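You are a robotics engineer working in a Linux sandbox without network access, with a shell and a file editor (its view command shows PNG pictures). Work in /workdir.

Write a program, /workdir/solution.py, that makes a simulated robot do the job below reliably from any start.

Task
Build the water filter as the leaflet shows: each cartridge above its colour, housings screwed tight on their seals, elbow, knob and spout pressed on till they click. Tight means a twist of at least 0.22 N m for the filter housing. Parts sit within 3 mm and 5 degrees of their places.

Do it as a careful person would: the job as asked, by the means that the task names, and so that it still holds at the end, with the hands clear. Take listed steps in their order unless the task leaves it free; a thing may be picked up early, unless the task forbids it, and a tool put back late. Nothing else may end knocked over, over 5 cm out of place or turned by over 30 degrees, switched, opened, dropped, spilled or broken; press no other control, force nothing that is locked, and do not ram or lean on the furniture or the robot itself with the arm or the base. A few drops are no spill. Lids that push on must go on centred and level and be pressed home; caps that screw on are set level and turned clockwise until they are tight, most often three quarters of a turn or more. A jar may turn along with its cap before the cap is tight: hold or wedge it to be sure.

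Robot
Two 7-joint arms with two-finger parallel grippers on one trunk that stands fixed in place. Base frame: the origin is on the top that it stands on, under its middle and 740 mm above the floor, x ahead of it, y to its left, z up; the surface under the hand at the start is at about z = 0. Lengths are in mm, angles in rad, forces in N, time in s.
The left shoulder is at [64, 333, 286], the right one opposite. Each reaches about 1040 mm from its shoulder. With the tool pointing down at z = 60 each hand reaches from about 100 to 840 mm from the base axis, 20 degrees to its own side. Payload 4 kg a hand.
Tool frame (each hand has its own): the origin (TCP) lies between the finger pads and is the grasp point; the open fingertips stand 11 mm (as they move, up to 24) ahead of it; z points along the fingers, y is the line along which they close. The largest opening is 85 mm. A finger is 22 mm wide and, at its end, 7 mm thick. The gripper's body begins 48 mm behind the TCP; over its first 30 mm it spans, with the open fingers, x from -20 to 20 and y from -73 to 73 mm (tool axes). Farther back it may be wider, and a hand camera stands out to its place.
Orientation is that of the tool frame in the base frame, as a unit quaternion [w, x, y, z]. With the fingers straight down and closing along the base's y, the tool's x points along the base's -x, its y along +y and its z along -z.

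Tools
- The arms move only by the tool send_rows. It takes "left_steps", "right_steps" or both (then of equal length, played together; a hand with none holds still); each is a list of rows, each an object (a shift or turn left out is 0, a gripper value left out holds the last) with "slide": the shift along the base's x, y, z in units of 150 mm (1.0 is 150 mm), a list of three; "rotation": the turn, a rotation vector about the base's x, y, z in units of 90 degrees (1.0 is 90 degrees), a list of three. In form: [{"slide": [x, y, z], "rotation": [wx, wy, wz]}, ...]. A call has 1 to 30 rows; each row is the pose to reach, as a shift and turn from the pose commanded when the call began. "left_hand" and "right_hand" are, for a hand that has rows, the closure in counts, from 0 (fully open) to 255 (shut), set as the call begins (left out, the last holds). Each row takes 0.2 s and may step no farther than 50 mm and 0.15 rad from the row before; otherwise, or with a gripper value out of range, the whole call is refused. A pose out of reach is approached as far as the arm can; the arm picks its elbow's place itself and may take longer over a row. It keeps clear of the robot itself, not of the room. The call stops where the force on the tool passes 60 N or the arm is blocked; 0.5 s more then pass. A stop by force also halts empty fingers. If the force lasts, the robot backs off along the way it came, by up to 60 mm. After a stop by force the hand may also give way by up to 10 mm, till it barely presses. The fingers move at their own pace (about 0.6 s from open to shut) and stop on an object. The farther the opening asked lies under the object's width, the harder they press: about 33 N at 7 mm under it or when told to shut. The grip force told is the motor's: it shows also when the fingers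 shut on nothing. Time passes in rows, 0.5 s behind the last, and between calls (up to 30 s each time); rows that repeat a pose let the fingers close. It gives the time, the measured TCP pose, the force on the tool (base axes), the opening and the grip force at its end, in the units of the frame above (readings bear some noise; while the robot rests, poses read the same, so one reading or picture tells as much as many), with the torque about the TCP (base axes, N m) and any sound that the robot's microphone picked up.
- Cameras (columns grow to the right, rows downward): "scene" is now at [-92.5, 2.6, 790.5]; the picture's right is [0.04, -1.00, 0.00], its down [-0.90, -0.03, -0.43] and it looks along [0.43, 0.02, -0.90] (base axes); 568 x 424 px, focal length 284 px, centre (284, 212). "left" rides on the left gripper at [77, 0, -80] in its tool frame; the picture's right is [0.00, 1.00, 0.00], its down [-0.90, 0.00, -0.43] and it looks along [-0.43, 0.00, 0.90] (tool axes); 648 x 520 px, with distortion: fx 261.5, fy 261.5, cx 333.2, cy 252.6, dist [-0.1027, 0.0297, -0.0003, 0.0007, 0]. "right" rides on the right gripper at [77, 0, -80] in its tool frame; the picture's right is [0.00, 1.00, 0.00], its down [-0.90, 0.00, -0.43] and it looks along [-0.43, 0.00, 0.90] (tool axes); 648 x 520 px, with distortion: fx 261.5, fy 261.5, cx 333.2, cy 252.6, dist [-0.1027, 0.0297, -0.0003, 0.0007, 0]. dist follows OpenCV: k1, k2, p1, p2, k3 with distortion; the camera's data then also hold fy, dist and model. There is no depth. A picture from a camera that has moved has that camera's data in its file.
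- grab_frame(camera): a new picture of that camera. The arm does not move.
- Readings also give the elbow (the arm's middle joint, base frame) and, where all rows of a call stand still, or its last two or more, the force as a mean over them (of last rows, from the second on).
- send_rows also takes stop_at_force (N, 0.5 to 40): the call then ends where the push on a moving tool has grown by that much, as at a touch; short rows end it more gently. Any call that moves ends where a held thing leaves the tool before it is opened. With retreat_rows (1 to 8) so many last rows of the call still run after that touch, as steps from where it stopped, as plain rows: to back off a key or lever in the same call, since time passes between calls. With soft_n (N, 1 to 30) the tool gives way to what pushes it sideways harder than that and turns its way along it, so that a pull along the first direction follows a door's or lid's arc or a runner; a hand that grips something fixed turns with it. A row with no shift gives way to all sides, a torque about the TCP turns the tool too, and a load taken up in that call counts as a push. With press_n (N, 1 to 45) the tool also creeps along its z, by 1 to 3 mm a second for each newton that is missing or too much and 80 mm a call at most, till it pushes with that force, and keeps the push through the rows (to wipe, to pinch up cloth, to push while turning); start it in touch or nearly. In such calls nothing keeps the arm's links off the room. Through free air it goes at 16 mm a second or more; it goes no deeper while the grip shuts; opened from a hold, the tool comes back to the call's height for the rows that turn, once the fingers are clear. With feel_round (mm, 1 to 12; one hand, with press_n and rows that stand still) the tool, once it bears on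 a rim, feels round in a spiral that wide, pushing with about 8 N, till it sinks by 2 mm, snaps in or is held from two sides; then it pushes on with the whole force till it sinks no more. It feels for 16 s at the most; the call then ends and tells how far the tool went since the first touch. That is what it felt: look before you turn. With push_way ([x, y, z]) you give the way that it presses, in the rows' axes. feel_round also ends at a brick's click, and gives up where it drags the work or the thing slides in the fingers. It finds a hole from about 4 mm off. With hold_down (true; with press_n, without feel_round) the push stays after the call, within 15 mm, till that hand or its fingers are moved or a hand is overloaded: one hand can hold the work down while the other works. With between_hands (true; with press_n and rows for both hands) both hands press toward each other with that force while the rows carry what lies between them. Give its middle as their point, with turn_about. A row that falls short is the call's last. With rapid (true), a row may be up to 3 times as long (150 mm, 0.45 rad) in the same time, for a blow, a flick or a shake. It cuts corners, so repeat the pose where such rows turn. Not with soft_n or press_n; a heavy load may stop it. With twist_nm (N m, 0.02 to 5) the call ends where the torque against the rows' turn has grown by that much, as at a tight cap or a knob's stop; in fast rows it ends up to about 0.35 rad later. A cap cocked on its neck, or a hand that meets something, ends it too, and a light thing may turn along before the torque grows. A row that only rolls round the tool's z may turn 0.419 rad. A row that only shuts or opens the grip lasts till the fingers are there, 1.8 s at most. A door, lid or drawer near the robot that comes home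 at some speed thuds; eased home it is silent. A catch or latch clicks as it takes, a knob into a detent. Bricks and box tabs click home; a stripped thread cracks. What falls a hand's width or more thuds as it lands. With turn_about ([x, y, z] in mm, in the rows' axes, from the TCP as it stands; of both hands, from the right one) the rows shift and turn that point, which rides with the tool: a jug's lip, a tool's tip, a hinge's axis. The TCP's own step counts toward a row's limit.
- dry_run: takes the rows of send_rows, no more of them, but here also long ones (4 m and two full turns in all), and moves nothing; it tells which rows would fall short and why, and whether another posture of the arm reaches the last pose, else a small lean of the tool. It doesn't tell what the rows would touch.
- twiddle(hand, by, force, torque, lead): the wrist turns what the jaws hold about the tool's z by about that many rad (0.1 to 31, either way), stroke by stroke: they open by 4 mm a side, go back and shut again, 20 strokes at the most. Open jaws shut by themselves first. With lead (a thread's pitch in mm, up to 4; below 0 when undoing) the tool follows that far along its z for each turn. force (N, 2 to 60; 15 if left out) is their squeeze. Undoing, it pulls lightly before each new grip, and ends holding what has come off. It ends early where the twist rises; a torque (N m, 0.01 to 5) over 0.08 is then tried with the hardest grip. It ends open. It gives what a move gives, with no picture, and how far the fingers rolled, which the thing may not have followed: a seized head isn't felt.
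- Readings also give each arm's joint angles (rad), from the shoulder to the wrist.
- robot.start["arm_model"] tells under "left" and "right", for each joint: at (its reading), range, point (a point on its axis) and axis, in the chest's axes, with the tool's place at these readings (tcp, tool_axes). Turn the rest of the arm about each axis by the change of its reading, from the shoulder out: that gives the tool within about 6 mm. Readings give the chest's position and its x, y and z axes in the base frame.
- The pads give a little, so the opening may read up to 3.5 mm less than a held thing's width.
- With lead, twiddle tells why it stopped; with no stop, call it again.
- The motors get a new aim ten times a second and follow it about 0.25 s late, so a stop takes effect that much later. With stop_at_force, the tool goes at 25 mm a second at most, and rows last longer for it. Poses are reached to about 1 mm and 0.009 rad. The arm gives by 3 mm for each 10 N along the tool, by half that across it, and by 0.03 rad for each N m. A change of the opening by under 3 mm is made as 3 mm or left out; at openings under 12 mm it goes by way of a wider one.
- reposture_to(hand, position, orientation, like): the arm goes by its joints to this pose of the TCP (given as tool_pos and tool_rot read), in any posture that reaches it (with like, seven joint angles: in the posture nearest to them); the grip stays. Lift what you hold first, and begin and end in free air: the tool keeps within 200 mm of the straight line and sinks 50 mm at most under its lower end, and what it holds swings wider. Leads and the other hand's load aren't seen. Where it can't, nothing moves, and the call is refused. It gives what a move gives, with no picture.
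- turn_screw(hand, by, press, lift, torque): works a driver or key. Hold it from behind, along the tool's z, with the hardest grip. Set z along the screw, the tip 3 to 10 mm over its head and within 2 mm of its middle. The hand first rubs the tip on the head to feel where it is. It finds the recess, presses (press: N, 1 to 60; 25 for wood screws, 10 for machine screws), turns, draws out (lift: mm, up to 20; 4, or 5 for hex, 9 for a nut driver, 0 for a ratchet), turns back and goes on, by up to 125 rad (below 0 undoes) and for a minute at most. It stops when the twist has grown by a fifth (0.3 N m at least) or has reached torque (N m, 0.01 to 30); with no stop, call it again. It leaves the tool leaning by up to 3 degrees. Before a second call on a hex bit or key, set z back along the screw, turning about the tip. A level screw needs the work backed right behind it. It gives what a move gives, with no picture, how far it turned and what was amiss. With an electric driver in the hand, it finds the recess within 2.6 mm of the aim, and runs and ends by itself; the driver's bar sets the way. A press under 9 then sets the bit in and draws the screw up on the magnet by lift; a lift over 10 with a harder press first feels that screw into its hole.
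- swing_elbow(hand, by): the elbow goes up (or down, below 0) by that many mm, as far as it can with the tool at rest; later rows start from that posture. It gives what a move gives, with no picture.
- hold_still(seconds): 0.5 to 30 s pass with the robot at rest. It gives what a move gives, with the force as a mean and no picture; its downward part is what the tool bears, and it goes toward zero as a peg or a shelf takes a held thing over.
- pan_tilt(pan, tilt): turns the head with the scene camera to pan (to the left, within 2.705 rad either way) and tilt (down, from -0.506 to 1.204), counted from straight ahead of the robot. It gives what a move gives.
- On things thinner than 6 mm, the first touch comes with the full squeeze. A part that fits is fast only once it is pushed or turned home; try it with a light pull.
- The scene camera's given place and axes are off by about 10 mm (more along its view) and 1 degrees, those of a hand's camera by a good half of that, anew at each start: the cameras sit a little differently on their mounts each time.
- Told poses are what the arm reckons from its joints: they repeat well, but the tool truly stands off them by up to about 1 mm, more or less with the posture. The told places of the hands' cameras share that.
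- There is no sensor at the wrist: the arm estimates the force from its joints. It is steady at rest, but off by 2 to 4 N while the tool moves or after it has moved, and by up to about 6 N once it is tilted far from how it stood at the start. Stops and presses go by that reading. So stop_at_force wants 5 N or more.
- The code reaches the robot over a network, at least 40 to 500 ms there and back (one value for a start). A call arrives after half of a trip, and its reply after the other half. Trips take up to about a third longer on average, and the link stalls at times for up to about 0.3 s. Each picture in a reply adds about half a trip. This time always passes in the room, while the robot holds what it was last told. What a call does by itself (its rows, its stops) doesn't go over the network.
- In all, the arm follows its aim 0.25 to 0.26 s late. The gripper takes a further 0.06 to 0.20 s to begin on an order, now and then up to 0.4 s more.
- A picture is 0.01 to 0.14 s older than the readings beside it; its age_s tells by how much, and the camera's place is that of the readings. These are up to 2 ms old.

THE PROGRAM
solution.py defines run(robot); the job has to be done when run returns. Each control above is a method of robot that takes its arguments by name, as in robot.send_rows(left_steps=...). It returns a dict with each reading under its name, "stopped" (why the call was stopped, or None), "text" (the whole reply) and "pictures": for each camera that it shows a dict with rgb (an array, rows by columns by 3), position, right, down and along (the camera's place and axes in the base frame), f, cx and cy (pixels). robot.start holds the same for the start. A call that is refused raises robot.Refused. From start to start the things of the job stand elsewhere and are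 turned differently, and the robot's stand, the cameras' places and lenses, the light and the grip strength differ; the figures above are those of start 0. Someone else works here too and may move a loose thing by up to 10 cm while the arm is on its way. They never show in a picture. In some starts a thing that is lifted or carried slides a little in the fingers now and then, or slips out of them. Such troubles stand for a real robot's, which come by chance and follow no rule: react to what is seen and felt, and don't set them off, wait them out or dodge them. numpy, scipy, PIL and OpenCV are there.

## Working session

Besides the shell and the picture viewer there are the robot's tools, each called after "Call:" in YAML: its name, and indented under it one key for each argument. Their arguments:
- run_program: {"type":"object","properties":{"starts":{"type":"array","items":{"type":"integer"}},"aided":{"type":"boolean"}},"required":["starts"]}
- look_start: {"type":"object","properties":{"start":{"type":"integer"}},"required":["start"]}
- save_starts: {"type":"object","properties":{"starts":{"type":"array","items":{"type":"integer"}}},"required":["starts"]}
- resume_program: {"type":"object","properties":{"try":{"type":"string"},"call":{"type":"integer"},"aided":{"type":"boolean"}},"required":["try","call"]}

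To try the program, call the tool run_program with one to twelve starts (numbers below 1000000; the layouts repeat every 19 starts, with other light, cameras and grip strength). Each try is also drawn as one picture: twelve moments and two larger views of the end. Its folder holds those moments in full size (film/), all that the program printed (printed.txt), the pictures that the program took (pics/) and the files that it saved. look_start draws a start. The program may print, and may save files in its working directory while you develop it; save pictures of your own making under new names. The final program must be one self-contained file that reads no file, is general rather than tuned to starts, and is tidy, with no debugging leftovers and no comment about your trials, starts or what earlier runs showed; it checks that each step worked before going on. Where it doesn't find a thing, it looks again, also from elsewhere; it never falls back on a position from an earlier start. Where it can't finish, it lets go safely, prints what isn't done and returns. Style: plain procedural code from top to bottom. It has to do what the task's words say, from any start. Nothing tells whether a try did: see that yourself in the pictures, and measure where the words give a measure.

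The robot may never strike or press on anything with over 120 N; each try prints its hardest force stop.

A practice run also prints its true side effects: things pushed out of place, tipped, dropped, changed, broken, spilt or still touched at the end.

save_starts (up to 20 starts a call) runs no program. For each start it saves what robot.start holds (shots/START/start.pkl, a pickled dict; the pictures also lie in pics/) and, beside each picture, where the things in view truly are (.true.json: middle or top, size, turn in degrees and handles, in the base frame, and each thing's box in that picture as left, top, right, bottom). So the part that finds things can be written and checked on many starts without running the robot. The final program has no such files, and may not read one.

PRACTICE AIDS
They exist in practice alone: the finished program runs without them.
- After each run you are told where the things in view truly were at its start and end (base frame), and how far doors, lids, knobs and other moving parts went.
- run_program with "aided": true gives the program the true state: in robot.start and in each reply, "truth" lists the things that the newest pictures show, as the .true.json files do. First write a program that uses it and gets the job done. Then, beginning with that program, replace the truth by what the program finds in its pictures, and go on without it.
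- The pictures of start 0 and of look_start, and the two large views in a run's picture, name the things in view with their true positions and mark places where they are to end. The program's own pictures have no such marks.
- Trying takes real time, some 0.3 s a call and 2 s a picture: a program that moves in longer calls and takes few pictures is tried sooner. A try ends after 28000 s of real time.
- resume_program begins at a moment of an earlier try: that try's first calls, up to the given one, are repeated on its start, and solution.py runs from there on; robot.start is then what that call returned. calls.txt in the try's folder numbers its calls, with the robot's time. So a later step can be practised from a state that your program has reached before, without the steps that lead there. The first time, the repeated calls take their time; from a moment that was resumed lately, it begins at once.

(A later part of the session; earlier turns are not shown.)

View /workdir/runs/028_start7/film.png

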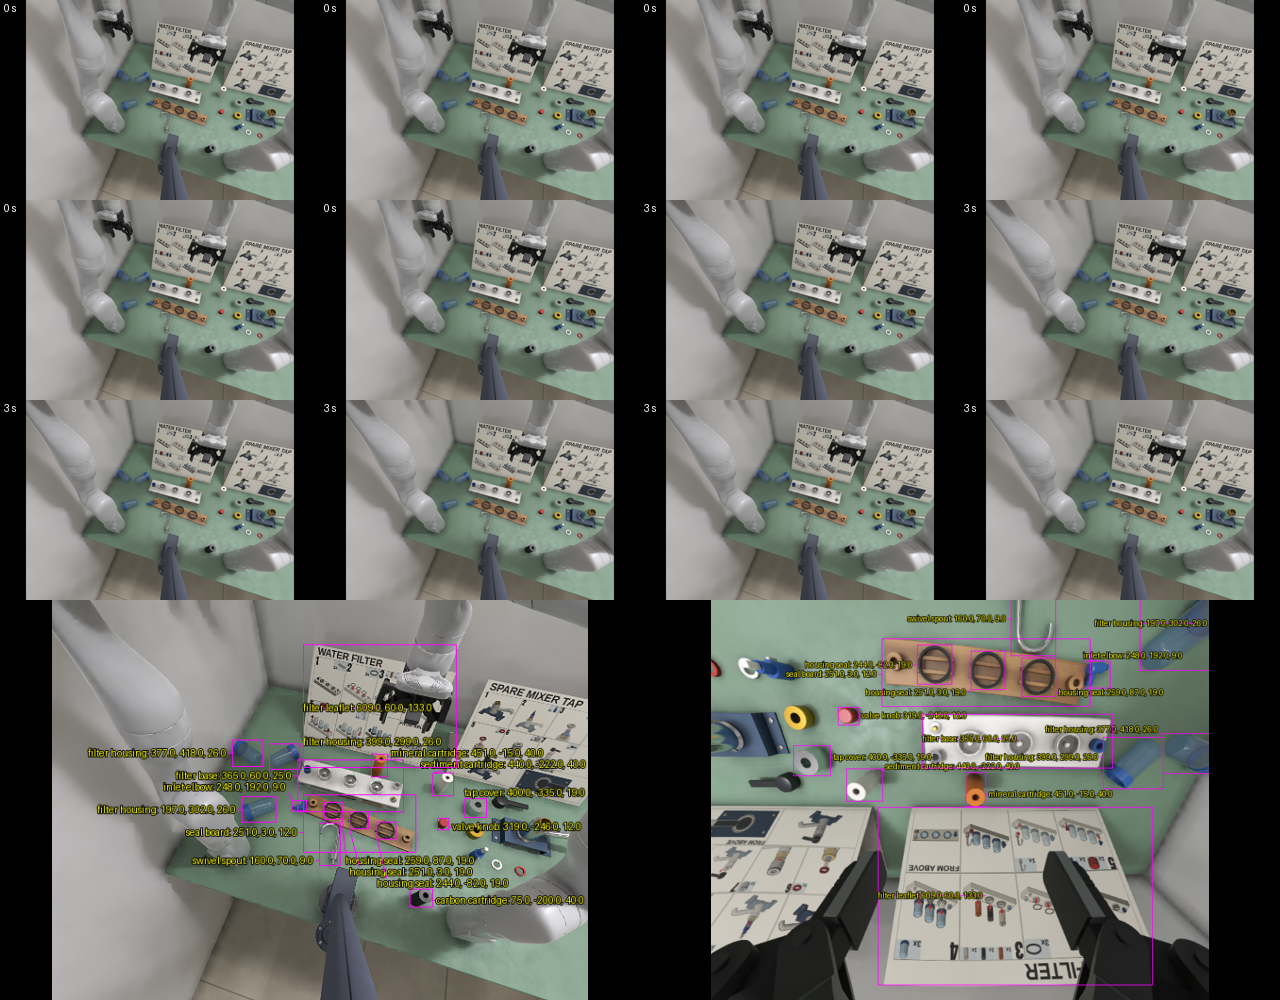

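```bash
cd /workdir/dev; wc -l src/*; cat mk.sh; cat src/10_shapes.py; cat src/20_arms.py
```

```text
  167 src/10_shapes.py
  397 src/20_arms.py
   98 src/30_pictures.py
  200 src/32_fit.py
  180 src/34_find.py
  192 src/36_survey.py
  207 src/40_plan.py
  363 src/50_job.py
 1804 total
#!/bin/bash
# mk.sh -> dev build with notes;  mk.sh final -> clean build;  mk.sh X -> dev build + dev/X.py
cd /workdir
if [ "$1" = final ]; then cat dev/src/*.py | grep -v '  #dev$' > solution.py; else cat dev/src/*.py dev/dbg.py > solution.py; [ -n "$1" ] && cat dev/$1.py >> solution.py; fi
python -c "import ast;ast.parse(open('solution.py').read())"
"""Builds the water filter: seals, cartridges, housings, knob, elbow and spout, in the leaflet's order.

Lengths are in mm. A pose is a 4 x 4 matrix. A part's own frame has its origin at the end that goes
down and z up along its axis; x points along the elbow's branch and the spout's hook.
"""
from functools import cache
from itertools import product
from types import SimpleNamespace

import cv2
import numpy as np
from scipy import ndimage
from scipy.spatial.transform import Rotation

HANDS = ("left", "right")
UP = np.array([0.0, 0.0, 1.0])
S = SimpleNamespace()  # what the robot knows in the current run


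class Setback(Exception):
    """A step that did not work and may be tried again."""


# ---------------------------------------------------------------- poses

def shift(x=0.0, y=0.0, z=0.0):
    pose = np.eye(4)
    pose[:3, 3] = x, y, z
    return pose


def turn(axis, degrees):
    pose = np.eye(4)
    pose[:3, :3] = Rotation.from_euler(axis, degrees, degrees=True).as_matrix()
    return pose


def twist(six):
    """The pose for a shift and a rotation vector, the latter in hundredths of a radian."""
    pose = shift(*six[:3])
    pose[:3, :3] = cv2.Rodrigues(np.asarray(six[3:6], float) / 100)[0]
    return pose


def inverse(pose):
    return np.linalg.inv(pose)


def place(pose, points):
    return points @ np.swapaxes(pose[..., :3, :3], -1, -2) + pose[..., None, :3, 3]


def unit(vector):
    return vector / (np.linalg.norm(vector, axis=-1, keepdims=True) + 1e-12)


def frame_along(origin, axis):
    """A frame with z along the axis and x level."""
    z = unit(np.asarray(axis, float))
    x = unit(np.cross(UP, z)) if abs(z[2]) < 0.999 else unit(np.array([1.0, 0, 0]) - z[0] * z)
    pose = shift(*origin)
    pose[:3, :3] = np.c_[x, np.cross(z, x), z]
    return pose


def heading(vector):
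    return np.degrees(np.arctan2(vector[1], vector[0]))


def angle_between(a, b):
    return np.degrees(np.arccos(np.clip(unit(a) @ unit(b), -1, 1)))


# ---------------------------------------------------------------- shapes

def turned(profile, pose=np.eye(4), sides=40):
    """A convex piece turned from (radius, height) pairs: its hull points and a cylinder round it."""
    a = np.arange(sides) * 2 * np.pi / sides
    points = np.vstack([np.c_[r * np.cos(a), r * np.sin(a), np.full(sides, z)] for r, z in profile])
    radius, (low, high) = max(r for r, _ in profile), (profile[0][1], profile[-1][1])
    return SimpleNamespace(points=place(pose, points), pose=pose @ shift(z=(low + high) / 2),
                           half=np.array([radius, (high - low) / 2]), link=False)


def rod(a, b, radius, sides=20):
    a, b = np.array(a, float), np.array(b, float)
    return turned([(radius, 0), (radius, np.linalg.norm(b - a))], frame_along(a, b - a), sides)


def rim(x, y, z, radius):
    return turned([(radius, 0)], shift(x, y, z))


def block(low, high, pose=np.eye(4), rounded=0.0):
    corners = np.stack(np.meshgrid(*zip(low, high)), -1).reshape(-1, 3).astype(float)
    middle = corners.mean(0)
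    if rounded:
        ball = unit(np.stack(np.meshgrid(*[(0, 1, 2.4)] * 3), -1).reshape(-1, 3)[1:])
        corners = np.vstack([corner + np.sign(corner - middle) * (ball - 1) * rounded for corner in corners])
    return SimpleNamespace(points=place(pose, corners), pose=pose @ shift(*middle), half=np.subtract(high, low) / 2, link=False)


def chain(points, radius):
    """Rods from point to point, whose ends show no edges."""
    links = [rod(a, b, radius, 16) for a, b in zip(points, points[1:])]
    for link in links:
        link.link = True
    return links


HOOK = [(25.8 - 25.8 * np.cos(a), 0, 98.3 + 25.8 * np.sin(a)) for a in np.linspace(0, np.pi, 9)]
LOOP = [(25 * np.cos(a), 25 * np.sin(a), 2.7) for a in np.linspace(0, 2 * np.pi, 21)]
SHAPES = {
    "seal": chain(LOOP, 2.8),
    "cartridge": [turned([(16.5, 0), (16.5, 6)]), turned([(16, 6), (16, 74)]), turned([(16.5, 74), (16.5, 80)])],
    "housing": [turned([(27.2, 0), (27.2, 17.5)]), turned([(24.7, 17.5), (24.7, 80.5), (22.5, 87.8), (18.5, 91.5)])],
    "knob": [turned([(13.1, 0), (13.1, 21.8), (11.5, 23)])],
    "elbow": [turned([(4, 0), (4.7, 1), (4.7, 13.4)], sides=20), turned([(8.6, 13.4), (8.6, 39.5), (6.9, 41.3)]),
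              rod((0, 0, 31.8), (25.7, 0, 31.8), 6.5)],
    "spout": [turned([(3.6, 0), (4.2, 1), (4.2, 13)], sides=20), turned([(11, 13), (11, 41.5)]),
              *chain([(0, 0, 41.5), *HOOK, (51.6, 0, 87)], 3.5)],
}

# The base's frame lies on the table under its middle: x to the back, y towards the inlet.
DECK, NECK_TOP = 34.0, 50.0
NECKS = (85.0, 0.0, -85.0)
INLET, STEM, OUTLET = (0.0, 143.0), (-24.0, -143.0), (24.0, -145.0)
SHAPES["base"] = [block((-44.3, -164.3, 3), (44.3, 164.3, DECK), rounded=2.2),
                  *[rod((0, y, DECK), (0, y, NECK_TOP), 21.4, 40) for y in NECKS],
                  *[rod((*spot, DECK), (*spot, NECK_TOP), 11.7, 40) for spot in (INLET, OUTLET)],
                  rod((*STEM, 37), (*STEM, NECK_TOP), 3.4)]

# The seal board has two rails under each seal, and at each end a socket that a stem can stand in.
STANDS, STAND_TOP, RAIL_TOP, STEM_LENGTH = (150.0, -150.0), 24.0, 16.0, 13.0
SHAPES["board"] = [block((-33.3, -169.4, 0), (33.3, 169.4, 8.5)),
                   *[rod((0, y, 8.5), (0, y, STAND_TOP), 12.8, 40) for y in STANDS],
                   *[block((x - 2.4, y - 30, 8.5), (x + 2.4, y + 30, RAIL_TOP)) for x in (-10.2, 10.2) for y in NECKS]]

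# The rims of holes, which show in pictures besides the outlines.
RIMS = {
    "base": [rim(*INLET, NECK_TOP, 5.6), rim(*OUTLET, NECK_TOP, 6.5), *[rim(0, y, NECK_TOP, 17.9) for y in NECKS]],
    "board": [rim(0, y, STAND_TOP, 5.4) for y in STANDS],
    "cartridge": [rim(0, 0, z, 5) for z in (1.5, 78.5)],
}


def depth_field(piece, pose, points):
    """The signed distance of the points from a piece of a thing that has this pose."""
    own = pose @ piece.pose
    local = (points - own[:3, 3]) @ own[:3, :3]
    if len(piece.half) == 2:
        local = np.stack([np.hypot(local[..., 0], local[..., 1]), local[..., 2]], -1)
    out = np.abs(local) - piece.half
    return np.linalg.norm(np.maximum(out, 0), axis=-1) + np.minimum(out.max(-1), 0)


def balls_of(kind):
    """Spheres (x, y, z, radius) that roughly fill a part."""
    balls = []
    for piece in SHAPES[kind]:
        radius, half = piece.half
        reach = max(half - 0.6 * radius, 0)
        for z in np.linspace(-reach, reach, int(2 * reach / radius) + 2):
            balls.append([*place(piece.pose, np.array([[0, 0, z]]))[0], radius])
    return np.array(balls)


# ---------------------------------------------------------------- the arms

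OPEN = 85.0
TRUNK = [rod((0, 0, 0), (0, 0, 90), 50), block((-100, -27, 86), (73, 27, 110)),
         rod((0, 0, 100), (-110, 0, 760), 32), rod((-110, 0, 700), (-110, 0, 900), 100),
         *[rod((60, y, 0), (60, y, 330), 54) for y in (330, -330)]]
BESIDE = {hand: [rod((60, y, 250), (60, y, 1000), 72)] for hand, y in zip(HANDS, (-330, 330))}  # the other arm, parked


def tip_reach(width):
    """How far the fingertips stand ahead of the tool's origin at an opening."""
    return np.sqrt(57.15 ** 2 - (width / 2 - 4.9) ** 2) - 32


def finger_balls(width):
    """Spheres in the tool's frame that fill both fingers with their links."""
    y, z = width / 2, tip_reach(width)
    one = [(x, y + t, z, 0) for x in (-11, 11) for t in (0, 7)]
    one += [(x, y + 3.5, z - d, 3.5) for x in (-7.5, 0, 7.5) for d in (3.5, 12, 22, 33)]
    one += [(0, y + 8, z - d, 7) for d in (12, 22, 32)]
    one += [(x, y + t, z - d, 9) for x in (-7, 7) for t, d in ((9, 44), (24, 50))]
    one += [(x, (y + 24) * (1 - k) + 60 * k, (z - 50) * (1 - k) - 82 * k, 10) for x in (-6, 6) for k in (0.5, 1)]
    one += [(x, (y + 9) / 2 + 6, (z - 44) / 2 - 38, 9) for x in (-11, 11)]
    one = np.array(one)
    return np.vstack([one, one * [1, -1, 1, 1]])


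HAND_BALLS = np.array([(0, y, -64, 17) for y in (-16, 0, 16)] + [(0, y, -86, 21) for y in (-25, 25)]
                      + [(0, 0, z, 41) for z in (-120, -155, -190, -225, -260)]
                      + [(-43, y, z, 17) for y in (-7, 7) for z in (-93, -106)]
                      + [(80, 0, -97, 26), (50, 0, -112, 12)] + [(60, y, -153, 21) for y in (-28, 0, 28)], float)


def hand_balls(width):
    return np.vstack([finger_balls(width), HAND_BALLS])


def learn_arm(model, chest):
    axes = unit(np.array(model["axis"], float))
    cross = np.array([np.cross(np.eye(3), axis) for axis in axes])
    tool = shift(*(np.array(model["tcp"]) + chest))
    tool[:3, :3] = Rotation.from_matrix(np.array(model["tool_axes"]).T).as_matrix()
    return SimpleNamespace(at=np.array(model["at"]), axes=axes, cross=cross, tool=tool,
                           points=np.array(model["point"]) + chest, limits=np.array(model["range"]))


def forward(hand, joints):
    """Tool poses, joint places and joint axes for rows of joint angles."""
    arm = S.arms[hand]
    change = np.atleast_2d(joints) - arm.at
    pose = np.tile(np.eye(4), (len(change), 1, 1))
    points, axes = [], []
    for i, (k, point) in enumerate(zip(arm.cross, arm.points)):
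        points.append(pose[:, :3, :3] @ point + pose[:, :3, 3])
        axes.append(pose[:, :3, :3] @ arm.axes[i])
        a = change[:, i, None, None]
        step = np.eye(3) + np.sin(a) * k + (1 - np.cos(a)) * (k @ k)
        pose[:, :3, :3] = pose[:, :3, :3] @ step
        pose[:, :3, 3] = points[-1] - pose[:, :3, :3] @ point
    return pose @ arm.tool, np.stack(points, 1), np.stack(axes, 1)


def converge(hand, joints, goals, rounds):
    """Moves rows of joint angles the least way to the goal poses; also gives what is left, in mm."""
    for k in range(rounds + 1):
        tool, points, axes = forward(hand, joints)
        spin = 0.5 * np.cross(tool[:, :3, :3], goals[..., :3, :3], axis=-2).sum(-1)
        error = np.c_[(goals[..., :3, 3] - tool[:, :3, 3]) / 1000, spin]
        if k == rounds:
            return joints, np.linalg.norm(error, axis=1) * 1000
        jac = np.concatenate([np.cross(axes, tool[:, None, :3, 3] - points) / 1000, axes], 2)
        gain = np.linalg.solve(np.swapaxes(jac, 1, 2) @ jac + 1e-5 * np.eye(6), error[..., None])
        joints = joints + np.clip((jac @ gain)[..., 0], -0.3, 0.3)


def zyz_angles(rot):
    """Both sets of z-y-z angles of rotation matrices."""
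    first = np.stack([np.arctan2(rot[..., 1, 2], rot[..., 0, 2]), np.arccos(np.clip(rot[..., 2, 2], -1, 1)),
                      np.arctan2(rot[..., 2, 1], -rot[..., 2, 0])], -1)
    second = np.stack([first[..., 0] + np.pi, -first[..., 1], first[..., 2] + np.pi], -1)
    return first, second


def postures(hand, goals):
    """Joint angles that reach the goal poses with the elbow swung to several places, and their goals' numbers."""
    tool, points, axes = (v[0] for v in forward(hand, np.zeros(7)))
    shoulder = np.r_[points[0, :2], points[1, 2]]
    upper, fore, reach = np.diff([points[1, 2], points[3, 2], points[5, 2], tool[2, 3]])
    swings = np.radians([0, -20, 20, -40, 40, -62, 62, -85, 85])
    index, swing = np.repeat(np.arange(len(goals)), len(swings)), np.tile(swings, len(goals))[:, None]
    span = goals[index, :3, 3] - reach * goals[index, :3, 2] - shoulder
    far = np.linalg.norm(span, axis=1, keepdims=True)
    keep = (far[:, 0] > 235) & (far[:, 0] < upper + fore - 8)
    index, swing, far, along = index[keep], swing[keep], far[keep], unit(span[keep])
    side = unit(np.cross(UP, along))
    out = np.cross(along, side) * np.cos(swing) + side * np.sin(swing)
    cos = (upper ** 2 + far ** 2 - fore ** 2) / (2 * upper * far)
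    z3, y3 = cos * along + np.sqrt(1 - cos ** 2) * out, np.cross(out, along)
    z4 = unit(far * along - upper * z3)
    bend = np.arccos((z3 * z4).sum(1, keepdims=True))
    wrist = np.stack([np.cross(y3, z4), y3, z4], 1) @ goals[index, :3, :3] @ tool[:3, :3].T
    rows = np.vstack([np.c_[a, bend, b] for a in zyz_angles(np.stack([np.cross(y3, z3), y3, z3], 2))
                      for b in zyz_angles(wrist)])
    rows = (rows * np.sign(axes.sum(1)) + np.pi) % (2 * np.pi) - np.pi
    index = np.tile(index, 4)
    keep = joint_room(hand, rows) > -0.05
    if not keep.any():
        return rows[keep], index[keep]
    rows, left = converge(hand, rows[keep], goals[index[keep]], 4)
    return rows[left < 1], index[keep][left < 1]


def joint_room(hand, joints):
    """How far the nearest joint is from its stop, in rad."""
    limits = S.arms[hand].limits
    return np.minimum(joints - limits[:, 0], limits[:, 1] - joints).min(-1)


def arm_balls(points, axes):
    """Centres and radii of spheres that fill the upper arm and the forearm."""
    k = np.array([0.3, 0.5, 0.7, 0.88])[:, None]
    shoulder, elbow, wrist = points[:, 1, None], points[:, 3, None], points[:, 5, None]
    sides = np.array([-1.0, 1.0])[:, None]
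    centres = [shoulder + k * (elbow - shoulder), elbow + 28 * sides * axes[:, 3, None],
               elbow + k * (wrist - elbow), wrist + 20 * sides * axes[:, 5, None]]
    return np.concatenate(centres, 1), np.array([54] * 4 + [52] * 2 + [50, 46, 44, 44] + [42] * 2, float)


def other_hand(hand):
    return HANDS[1 - HANDS.index(hand)]


def tool_pose(hand):
    w, x, y, z = S.read[hand + "_tool_rot"]
    pose = shift(*S.read[hand + "_tool_pos"])
    pose[:3, :3] = Rotation.from_quat([x, y, z, w]).as_matrix()
    return pose


def joints_of(hand):
    return np.array(S.read[hand + "_joint angles"])


def width_of(hand):
    return S.read[hand + "_grip_width"]


# ---------------------------------------------------------------- keeping clear

FAR = 40.0  # gaps wider than this are all the same
CEILING = 1150.0  # a lamp hangs over the table


def gap_to_pieces(pieces, pose, centres, radii, gap):
    """Lowers the spheres' gaps to their distances from the pieces."""
    corners = place(pose, np.vstack([piece.points for piece in pieces]))
    reach = (radii + FAR)[:, None]
    near = np.flatnonzero(((centres > corners.min(0) - reach) & (centres < corners.max(0) + reach)).all(1))
    if len(near):
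        for piece in pieces:
            gap[near] = np.minimum(gap[near], depth_field(piece, pose, centres[near]) - radii[near])


def room_gap(centres, radii, skip=None, table=True):
    """The least gap, for each row of spheres, to the table, the room and all things but the skipped one."""
    shape = centres.shape[:-1]
    centres, radii = centres.reshape(-1, 3), np.broadcast_to(radii, shape).ravel()
    gap = np.minimum(FAR, np.minimum(S.wall - centres[:, 1], CEILING - centres[:, 2]) - radii)
    if table:
        gap = np.minimum(gap, centres[:, 2] - radii)
    if S.furniture:
        gap_to_pieces(S.furniture, np.eye(4), centres, radii, gap)
    if S.clutter is not None:
        cells = ((centres - S.clutter.origin) / S.clutter.cell).T
        near = np.flatnonzero(((cells >= 0) & (cells <= np.array(S.clutter.field.shape)[:, None] - 1)).all(0))
        gap[near] = np.minimum(gap[near], ndimage.map_coordinates(S.clutter.field, cells[:, near], order=1) - radii[near])
    for thing in S.things:
        if thing is not skip and thing.pose is not None:
            gap_to_pieces(SHAPES[thing.kind], thing.pose, centres, radii, gap)
    return gap.reshape(shape).min(-1)


def trunk_gap(centres, radii, limbs=()):
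    """The least gap, for each row of spheres, to the trunk, the arms' feet and these limbs."""
    shape = centres.shape[:-1]
    centres, radii = centres.reshape(-1, 3), np.broadcast_to(radii, shape).ravel()
    gap = np.full(len(radii), FAR)
    for piece in (*TRUNK, *limbs):
        gap_to_pieces([piece], np.eye(4), centres, radii, gap)
    return gap.reshape(shape).min(-1)


def limbs_of(hand):
    """Rods that cover an arm as it stands now."""
    tool, points, _ = (v[0] for v in forward(hand, joints_of(hand)))
    ends = [*points[[1, 3, 5]], tool[:3, 3]]
    return ([rod(a, b, radius, 6) for a, b, radius in zip(ends, ends[1:], (70, 70, 100))]
            + [rod(point - 70 * UP, point + 70 * UP, 70, 6) for point in ends[:3]])


def limb_gap(hand, joints, others):
    """The least gap of the arm's links, and of the hand to its own upper arm."""
    tool, points, axes = forward(hand, joints)
    centres, radii = arm_balls(points, axes)
    grip = place(tool, HAND_BALLS[:, :3])
    own = np.linalg.norm(grip[:, :, None] - centres[:, None, :4], axis=-1) - HAND_BALLS[:, 3, None] - radii[:4]
    return np.minimum.reduce([room_gap(centres, radii), trunk_gap(centres[:, 1:], radii[1:], others), own.min((1, 2))])


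def hand_gap(tools, balls, others):
    centres = place(tools, balls[:, :3])
    return np.minimum(room_gap(centres, balls[:, 3]), trunk_gap(centres, balls[:, 3], others))


def carried_balls(hand):
    """Spheres in the tool's frame for the hand as it is now, with what it holds."""
    balls, held = hand_balls(width_of(hand)), S.held[hand]
    if held:
        own = balls_of(held.kind)
        balls = np.vstack([balls, np.c_[place(held.in_hand, own[:, :3]), own[:, 3]]])
    return balls


def rank_ways(hand, ways, costs):
    """Of several ways, each a list of tool poses to pass in straight lines, those that the arm can take, the best first.

    Each comes as its total cost, its number and the joint angles at its first pose.
    """
    if not len(ways):
        return []
    ways = np.array(ways)
    rows, index = postures(hand, ways[:, 0])
    now, room, gap, bent = rows, joint_room(hand, rows), np.full(len(rows), FAR), np.abs(rows[:, 5])
    for leg in range(ways.shape[1]):
        for k in (1 / 3, 2 / 3, 1) if leg and len(rows) else ():
            now, left = converge(hand, now, ways[index, leg - 1] * (1 - k) + ways[index, leg] * k, 2)
            room = np.minimum(room, np.where(left < 2, joint_room(hand, now), -1))
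            bent = np.minimum(bent, np.abs(now[:, 5]))
        keep = room > 0.1
        if keep.any():
            gap[keep] = np.minimum(gap[keep], limb_gap(hand, now[keep], BESIDE[hand]))
        rows, now, index, room, gap, bent = (v[keep & (gap > 8)] for v in (rows, now, index, room, gap, bent))
    score = (np.array(costs, float)[index] + 6 * np.maximum(0.45 - room, 0) + 0.08 * np.maximum(30 - gap, 0)
             + 5 * np.maximum(0.4 - bent, 0) + 1.5 * np.maximum(0.7 - now[:, 3], 0)
             + 0.25 * np.linalg.norm(rows - joints_of(hand), axis=1) + 0.5 * np.abs(rows[:, 1]))
    order = np.argsort(score)
    return [(score[k], index[k], rows[k]) for k in order[np.sort(np.unique(index[order], return_index=True)[1])]]


# ---------------------------------------------------------------- moving

def call(name, **arguments):
    reply = getattr(S.robot, name)(**arguments)
    S.read.update({key: value for key, value in reply.items() if key != "pictures"})
    note_call(name, arguments, reply)  #dev
    for hand, thing in S.held.items():
        if thing and width_of(hand) < thing.width - 4:
            S.held[hand], thing.last_seen = None, tool_pose(hand)[:2, 3]
            raise Setback(f"the {thing.name} slipped out of the fingers")
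    return reply


def send(hand, rows, width=None, **options):
    """Sends rows of (shift in mm, rotation vector in rad), with an opening in mm."""
    options[hand + "_steps"] = [{"slide": [float(v) / 150 for v in slide], "rotation": [float(v) * 2 / np.pi for v in spin]}
                                for slide, spin in rows]
    if width is not None:
        options[hand + "_hand"] = int(np.clip(round((OPEN + 0.2 - width) * 3), 0, 255))
    return call("send_rows", **options)


def stand_still(count):
    return [(np.zeros(3), np.zeros(3))] * count


def glide(hand, goal, step=20.0, **options):
    """Moves the tool in a straight line."""
    now = tool_pose(hand)
    slide, spin = goal[:3, 3] - now[:3, 3], Rotation.from_matrix(goal[:3, :3] @ now[:3, :3].T).as_rotvec()
    count = int(np.clip(np.ceil(max(np.linalg.norm(slide) / step, np.linalg.norm(spin) / 0.1)), 1, 30))
    return send(hand, [(slide * k / count, spin * k / count) for k in range(1, count + 1)], **options)


def set_width(hand, width):
    return send(hand, stand_still(1), width)


def leg_gap(hand, start, end, balls, others):
    """The gaps along a straight way in joint space."""
    count = int(np.abs(end - start).max() / 0.04) + 2
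    rows = np.linspace(start, end, count)
    return np.minimum(limb_gap(hand, rows, others), hand_gap(forward(hand, rows)[0], balls, others))


def find_route(hand, start, end):
    """Joint angles to pass between two postures, so that nothing is touched."""
    balls, others = carried_balls(hand), limbs_of(other_hand(hand))
    ends = [leg_gap(hand, q, q, balls, others)[0] for q in (start, end)]

    def free(a, b):
        gaps = leg_gap(hand, a, b, balls, others)
        rows = np.linspace(a, b, len(gaps))
        need = [gap - 2 + 20 * np.abs(rows - q).max(1) for gap, q in zip(ends, (start, end))]
        return (gaps >= np.minimum.reduce([*need, np.full(len(gaps), 20.0)])).all()

    if free(start, end):
        return [end]
    trees = [[[start]], [[end]]]
    for tree, q in zip(trees, (start, end)):
        pose = forward(hand, q)[0]
        for rise in ((0, 0, 70), (0, -30, 140), (-40, -60, 220)):
            via = converge(hand, q[None], shift(*rise) @ pose, 6)[0][0]
            if joint_room(hand, via) > 0.05 and free(tree[-1][-1], via):
                tree.append(tree[-1] + [via])
    pairs = sorted(((a, b) for a in trees[0] for b in trees[1]), key=lambda pair: len(pair[0]) + len(pair[1]))
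    for a, b in pairs[1:]:
        if free(a[-1], b[-1]):
            return a[1:] + b[::-1]
    limits = S.arms[hand].limits
    for attempt in range(400):
        mix = S.dice.random()
        via = start * mix + end * (1 - mix) + S.dice.normal(0, 0.25 + attempt / 400, 7)
        via = np.clip(via, limits[:, 0] + 0.1, limits[:, 1] - 0.1)
        if leg_gap(hand, via, via, balls, others)[0] < 25:
            continue
        links = []
        for tree in trees:
            nearest = sorted(tree, key=lambda path: np.linalg.norm(path[-1] - via) + 0.3 * len(path))[:2]
            links.append(next((path for path in nearest if free(path[-1], via)), None))
            if links[-1]:
                tree.append(links[-1] + [via])
        if all(links):
            return links[0][1:] + [via] + links[1][::-1]
    raise Setback(f"no clear way for the {hand} arm")


def swing_to(hand, joints, pose=None, depth=0):
    """Goes straight through joint space, in pieces along which the tool stays near a straight line."""
    rows = np.linspace(joints_of(hand), joints, 13)
    tools = forward(hand, rows)[0]
    points = tools[:, :3, 3]
    bulge = np.linalg.norm(points - np.linspace(points[0], points[-1], 13), axis=1).max()
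    if bulge < 150 and points[:, 2].min() > points[[0, -1], 2].min() - 30:
        goal = tools[-1] if pose is None else pose
        x, y, z, w = Rotation.from_matrix(goal[:3, :3]).as_quat()
        try:
            reply = call("reposture_to", hand=hand, position=[float(v) for v in goal[:3, 3]],
                         orientation=[float(v) for v in (w, x, y, z)], like=[float(v) for v in joints])
            if reply["stopped"]:
                raise Setback(reply["stopped"])
            return
        except S.robot.Refused as refusal:
            if depth >= 3:
                raise Setback(str(refusal))
    swing_to(hand, rows[6], None, depth + 1)
    swing_to(hand, joints, pose, depth + 1)


def follow_route(hand, joints, pose=None):
    route = find_route(hand, joints_of(hand), joints)
    for via in route[:-1]:
        swing_to(hand, via)
    swing_to(hand, joints, pose)


def park(hand):
    """Raises an arm upright, out of the other arm's way and out of the head's view."""
    now, limits = joints_of(hand), S.arms[hand].limits
    if forward(hand, now)[1][0, 5, 2] > 930:
        return
    steps = np.linspace(-2.4, 2.4, 9)
    rows = np.array([[now[0] + a, 0.04 * np.sign(now[1]), now[2] + b, 0.6, now[4] + c, bend, now[6]]
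                     for a in steps for b in steps[2:-2] for c in steps[2:-2] for bend in (-1.3, 1.3)])
    rows = np.clip(rows, limits[:, 0] + 0.2, limits[:, 1] - 0.2)
    others, tools = limbs_of(other_hand(hand)), forward(hand, rows)[0]
    gap = np.minimum(limb_gap(hand, rows, others), hand_gap(tools, carried_balls(hand), others))
    inward = np.maximum(200 - tools[:, 1, 3] * (1 if hand == "left" else -1), 0)
    cost = np.linalg.norm(rows - now, axis=1) + 0.3 * (FAR - gap) + 0.01 * inward + 0.02 * np.maximum(900 - tools[:, 2, 3], 0)
    follow_route(hand, rows[np.argmin(cost)])


def travel(hand, joints, pose):
    park(other_hand(hand))
    follow_route(hand, joints, pose)


def go_to_one_of(hand, poses, costs, margin=15):
    """Takes the tool to the best of some poses that is clear, and tells whether there was one."""
    poses = np.array(poses)
    gaps = hand_gap(poses, carried_balls(hand), BESIDE[hand])
    poses, costs = poses[gaps > margin], (costs + 0.03 * (FAR - gaps))[gaps > margin]
    for _, index, joints in rank_ways(hand, poses[:, None], costs):
        travel(hand, joints, poses[index])
        return True
    return False
```

```bash
cd /workdir/dev; cat src/50_job.py
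```

```text
# ---------------------------------------------------------------- handling parts

DOWN = [0, 0, -1]
ENTRY = {"seal": 0, "cartridge": 16, "housing": 6, "knob": 12, "elbow": 14, "spout": 14}  # a part meets its place this high


def refind(hand, thing):
    """Measures a part from where the hand is; gives up the approach if it or a neighbour has been moved."""
    view = look(hand)
    moved = [other for other in S.things if other.kind in TAKES and other.pose is not None and other.seat is None
             and other is not thing and seems_gone(other, view)]
    if not confirm(thing, [view]):
        moved.append(thing)
    for other in moved:
        lose(other)
    if moved:
        raise Setback(f"the {moved[0].name} is not where it was")


def pick_up(thing, pick):
    hand, grip = pick.hand, pick.grip
    S.hand = hand
    set_width(hand, pick.opening)
    travel(hand, pick.joints, back(thing.pose @ pick.hold, 50))
    for distance in (25, 0):
        refind(hand, thing)
        tool = back(thing.pose @ pick.hold, distance)
        if glide(hand, tool, 6, stop_at_force=25)["stopped"] and np.linalg.norm(tool_pose(hand)[:3, 3] - tool[:3, 3]) > 3:
            lose(thing)
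            raise Setback(f"the hand met something on its way to the {thing.name}")
    set_width(hand, 0)
    if abs(width_of(hand) - grip.width - 1) > 4:
        set_width(hand, pick.opening)
        lose(thing)
        raise Setback(f"the {thing.name} was not gripped as meant")
    view, tool = look(hand), tool_pose(hand)
    thing.pose, thing.width = tool @ inverse(pick.hold), width_of(hand)
    confirm(thing, [view], 1)
    thing.in_hand, thing.pose, S.held[hand] = inverse(tool) @ thing.pose, None, thing
    thing.looks, share = fit_held(hand, view, thing.in_hand)
    note("looks", thing, tool @ thing.looks, share)  #dev
    glide(hand, shift(z=50) @ tool, 8)


def fit_held(hand, view, start, slide=(0, 0, 0)):
    """Fits the held part's pose in the tool's frame, from a start that is slid and swung between the pads."""
    thing, tool = S.held[hand], tool_pose(hand)
    pinch = shift(z=tip_reach(thing.width) - 8)
    start = pinch @ twist([slide[0], 0, slide[1], 0, slide[2], 0]) @ inverse(pinch) @ start
    spread = [1, 0.4, 1, 3, 5, 3] if thing.kind in ("seal", "spout") else [1, 0.3, 1, 0.7, 5, 0.7]
    pose, share = fit([view], thing, tool @ start, spread, (8, 6, 4, 3, 2, 2), tool @ pinch)
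    return inverse(tool) @ pose, share


def measure_held(hand, view):
    """Looks whether the part has slid or swung between the fingers since it was gripped, and allows for that."""
    thing, tool = S.held[hand], tool_pose(hand)
    unmoved = fit([view], thing, tool @ thing.looks, np.full(6, 0.01), (2,))[1]
    fits = []
    for slide in product((0, -6, 6), (0, -6, 6), (0, -14, 14)):
        if max([unmoved] + [share for _, share in fits]) < 0.7:
            fits.append(fit_held(hand, view, thing.looks, slide))
    looks, share = max(fits, key=lambda pair: pair[1], default=(None, 0))
    note(f"held {len(fits)} prior", thing, tool @ thing.in_hand, unmoved)  #dev
    if share > max(unmoved + 0.15, 0.35):
        thing.in_hand, thing.looks = looks @ inverse(thing.looks) @ thing.in_hand, looks
        view.held = [(thing, tool @ looks)]
        note("SLID", thing, tool @ thing.in_hand, share)  #dev


def carry(hand, targets, costs, support):
    """Takes the held part over the best of the targets, lines it up just above it, and gives that target."""
    thing = S.held[hand]
    measure_held(hand, look(hand))
    put = choose_put(hand, thing, thing.in_hand, thing.width, targets, costs)
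    if not put:
        raise Setback(f"the {thing.name} cannot be put down as it is held")
    target = put.target
    travel(hand, put.joints, shift(z=RISE[thing.kind]) @ target @ inverse(thing.in_hand))
    if support is None and thing.kind not in ROUND and target[2, 2] > 0.9:
        support = S.board
    low = ENTRY[thing.kind] * (support is not None) + 4
    for height in (low + 4, low):
        view = look(hand)
        measure_held(hand, view)
        if support:
            before = support.pose
            if not confirm(support, [view], 0.7):
                raise Setback(f"the {support.name} is not where it was")
            target = support.pose @ inverse(before) @ target
        tool = target @ inverse(thing.in_hand)
        glide(hand, shift(z=max(tool_pose(hand)[2, 3] - tool[2, 3], height)) @ tool)
        glide(hand, shift(z=height) @ tool, 8)
    return target, support


def height_over(hand, target):
    return (tool_pose(hand) @ S.held[hand].in_hand)[2, 3] - target[2, 3]


def press(hand, force, **options):
    """Presses straight down, and tells whether something clicked."""
    return "snap" in str(send(hand, stand_still(8), press_n=force, push_way=DOWN, **options).get("heard"))


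def lower(hand, target, into_hole):
    """Sets the held part down, feeling for the hole if it meets a rim. Tells whether it clicked."""
    thing = S.held[hand]
    clicked = "snap" in str(glide(hand, shift(z=-1) @ target @ inverse(thing.in_hand), 1.5, stop_at_force=8).get("heard"))
    if height_over(hand, target) > 3:
        clicked |= press(hand, 10, feel_round=5) if into_hole else press(hand, 6)
    if height_over(hand, target) > 4:
        measure_held(hand, look(hand))
    if height_over(hand, target) > 4:
        raise Setback(f"the {thing.name} does not go down into its place")
    return clicked


def let_go(hand, pose, spare=10):
    thing, S.held[hand] = S.held[hand], None
    thing.pose = pose
    set_width(hand, thing.width + spare)


def draw_back(hand):
    glide(hand, back(tool_pose(hand), 50), 10)


def set_aside(hand, targets, costs):
    """Leaves the held part at one of these resting places."""
    thing = S.held[hand]
    target, support = carry(hand, targets, costs, None)
    lower(hand, target, support is not None)
    let_go(hand, target)
    draw_back(hand)
    refind(hand, thing)


def get_clear():
    """After a setback: takes the working hand out of what it was in, and sets down what it holds."""
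    hand = S.hand
    thing, tool = S.held[hand], tool_pose(hand)
    if thing:
        if tool[2, 3] < 250:
            glide(hand, shift(z=RISE[thing.kind]) @ tool, 8)
        set_aside(hand, *resting_places(thing, tool @ thing.in_hand))
    elif tool[2, 3] < 200:
        draw_back(hand)


def give_up():
    """Leaves the hands empty; a part that finds no resting place is set down on what is under it."""
    try:
        get_clear()
    except Setback:
        hand = S.hand
        if S.held[hand]:
            glide(hand, shift(z=-tool_pose(hand)[2, 3]) @ tool_pose(hand), 5, stop_at_force=8)
            let_go(hand, None)
        draw_back(hand)


# ---------------------------------------------------------------- seating parts

def lies_flat(hand, seal):
    share = fit([look(hand)], seal, seal.pose, [1, 1, 0.1, 0.1, 0.1, 0.1], (4, 3, 2, 2))[1]
    note("flat", seal, seal.pose, share)  #dev
    return share > 0.85


def seat_seal(hand, seal, target):
    """Lets the seal drop round the neck. If it hangs askew, two fingertips beside the neck pat it down."""
    glide(hand, target @ inverse(seal.in_hand), 2)
    let_go(hand, shift(z=DECK - target[2, 3]) @ target, 7)
    draw_back(hand)
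    if not lies_flat(hand, seal):
        tilts = np.repeat([0, -15, 15], 12)
        tools = [pose @ turn("y", 180 - tilt) @ shift(z=-tip_reach(47)) for pose, tilt in zip(turned_round(seal.pose) * 3, tilts)]
        set_width(hand, 47)
        if go_to_one_of(hand, shift(z=40) @ tools, np.abs(tilts) / 5, 5):
            glide(hand, shift(z=-33) @ tool_pose(hand), 2.5, stop_at_force=8)
            press(hand, 6)
            glide(hand, shift(z=50) @ tool_pose(hand), 10)


def seat_cartridge(hand, cartridge, target):
    lower(hand, target, True)
    press(hand, 8)
    let_go(hand, target)
    draw_back(hand)


def seat_housing(hand, housing, target):
    """Sets the housing level on the thread and turns it clockwise till it is tight."""
    lower(hand, target, True)
    let_go(hand, target)
    grips = [target @ grip.tool for grip in grips_of("housing")[0]]
    glide(hand, min(grips, key=lambda tool: angle_between(tool[:3, 0], tool_pose(hand)[:3, 0])))
    start = tool_pose(hand)[2, 3]
    for _ in range(5):
        reply = call("twiddle", hand=hand, by=16, force=30, torque=0.35, lead=3)
        if "torque asked for" in str(reply["stopped"]) and start - tool_pose(hand)[2, 3] > 4:
            break
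    else:
        raise Setback("the housing does not come tight")
    housing.pose = shift(z=-6) @ target
    draw_back(hand)


def seat_click(hand, part, target):
    """Presses a part home with the grip; if the fingers slide first, with the fingertips on its shoulder."""
    clicked = lower(hand, target, True) or any(press(hand, force) for force in (16, 22, 28))
    tool = tool_pose(hand)
    let_go(hand, shift(z=-1) @ target)
    draw_back(hand)
    if not clicked:
        if part.kind == "spout":
            tool = shift(z=38) @ target @ inverse(part.in_hand)
            glide(hand, back(tool, 50))
            glide(hand, tool, 8)
            set_width(hand, 13)
        else:
            top = target @ shift(z=SHAPES[part.kind][part.kind == "elbow"].points[:, 2].max())
            set_width(hand, 0)
            glide(hand, shift(*(top[:3, 3] - tool[:3, 3] - (tip_reach(0) + 4) * tool[:3, 2])) @ tool, 8)
        clicked = any(press(hand, force) for force in (20, 30, 40))
        glide(hand, shift(z=6) @ tool_pose(hand), 3)
        set_width(hand, 35)
        draw_back(hand)
    if not clicked:
        raise Setback(f"the {part.name} did not click")


SEATING = {"seal": seat_seal, "cartridge": seat_cartridge, "housing": seat_housing,
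           "knob": seat_click, "elbow": seat_click, "spout": seat_click}


def check_seated(hand, part):
    """Looks whether the part sits in its place on the base, which may have shifted."""
    view = look(hand)
    part.seat = inverse(S.base.pose) @ part.pose
    confirm(S.base, [view], 1.5)
    pose, share = fit([view], part, part.pose, [1, 1, 1, 1.5, 1.5, 5], (6, 4, 3, 2, 2))
    note("seated", part, pose, share)  #dev
    if share < 0.35 or np.linalg.norm(middle_of(part.kind, pose) - middle_of(part.kind, part.pose)) > 4:
        part.seat = None
        lose(part)
        raise Setback(f"the {part.name} is not seen in its place")


def next_move(parts, goals):
    """The part, of some that are alike, that is easiest to take on to the goals, and its next move.

    Other loose parts are moved first if they would get walled in, or if they leave no room for a grip.
    """
    for part in S.things:
        if part.pose is None and (part in parts or part.last_seen is not None):
            search(part)
    others = [other for other in S.things if other.kind in TAKES and other.pose is not None and other.seat is None
              and other not in parts]
    for other in others if parts[0].kind == "cartridge" else ():
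        move = other.kind != "cartridge" and gets_walled_in(other) and plan_clearing(other)
        if move:
            return other, move
    options = []
    for part in sorted(parts, key=lambda part: (part.pose[2, 2] < 0.9, distance_between(part, S.base))):
        if not any(move and move.last for _, move in options):
            options.append((part, plan_next_move(part, goals())))
    for other in sorted(others, key=lambda other: distance_between(other, parts[0])):
        if not any(move for _, move in options) and distance_between(other, parts[0]) < 130:
            options.append((other, plan_clearing(other)))
    options = [(part, move) for part, move in options if move]
    if not options:
        raise Setback(f"no grip found for the {parts[0].name}")
    return min(options, key=lambda option: option[1].cost)


def install(name, place_on_base):
    """Takes one of the loose parts of that name to a place on the base and seats it. Tells whether that worked."""
    parts = [part for part in S.things if part.name == name and part.seat is None]

    def goals():
        goal = S.base.pose @ place_on_base
        return turned_round(goal) if parts[0].kind in ROUND else [goal]

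    setbacks, stuck = 0, False
    for _ in range(16):
        try:
            if stuck:
                get_clear()
            stuck = False
            part, move = next_move(parts, goals)
            hand = move.pick.hand
            note(f"move {part.name} {hand} {move.pick.grip.family} open {move.pick.opening} last {move.last} cost {move.cost:.1f}")  #dev
            pick_up(part, move.pick)
            if move.last:
                SEATING[part.kind](hand, part, carry(hand, goals(), np.zeros(len(goals())), S.base)[0])
                check_seated(hand, part)
                return True
            set_aside(hand, move.targets, move.costs)
            parts = [part] if part in parts else parts
        except Setback as why:
            print(f"{name}: {why}")
            note(f"SETBACK {why}")  #dev
            setbacks, stuck = setbacks + 1, True
            if setbacks > 6:
                break
    return False


# ---------------------------------------------------------------- the job

THINGS = [("base", "filter base", ("white",)), ("board", "seal board", ("orange",)),
          *[("housing", "housing", ("blue", "pale blue"))] * 3,
          *[("cartridge", f"{paint} cartridge", (paint,)) for paint in ("orange", "black", "white")],
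          ("knob", "knob", ("red",)), ("elbow", "elbow", ("blue",)), *[("seal", "seal", ("black",))] * 3,
          ("spout", "spout", ("grey",))]


class Thing(SimpleNamespace):
    """A thing on the table. Its pose is None while it is held or lost; its seat is its pose on the base."""
    __eq__ = object.__eq__
    pose = in_hand = looks = width = seat = last_seen = None


def begin(robot):
    S.robot, S.read, S.dice = robot, dict(robot.start), np.random.default_rng(0)
    S.arms = {hand: learn_arm(robot.start["arm_model"][hand], np.array(robot.start["chest position"])) for hand in HANDS}
    S.tints = {camera: [] for camera in ("scene", *HANDS)}
    S.mounts = {camera: np.zeros(6) for camera in S.tints}
    S.things = [Thing(kind=kind, name=name, paints=paints) for kind, name, paints in THINGS]
    S.base, S.board = S.things[:2]
    S.held, S.hand, S.clutter = dict.fromkeys(HANDS), "left", None


def steps_of_job(colours):
    """The leaflet's steps: each part's name and where it is let down on the base."""
    return ([("seal", shift(0, y, NECK_TOP + 0.7)) for y in NECKS]
            + [(f"{colour} cartridge", shift(0, y, DECK)) for colour, y in zip(colours, NECKS)]
            + [("housing", shift(0, y, 45)) for y in NECKS]
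            + [("knob", shift(*STEM, 39)), ("elbow", shift(*INLET, 37) @ turn("z", 180)),
               ("spout", shift(*OUTLET, 37) @ turn("z", 180))])


def run(robot):
    begin(robot)
    try:
        find_base_from_head()
        survey()
        steps = steps_of_job(read_bars())
    except Setback as why:
        print("Nothing is built:", why)
        return
    while steps and install(*steps[0]):
        steps.pop(0)
    try:
        if steps:
            print("Not done:", ", ".join(name for name, _ in steps))
            give_up()
        for hand in HANDS:
            park(hand)
    except Setback as why:
        print("Could not draw back:", why)
```

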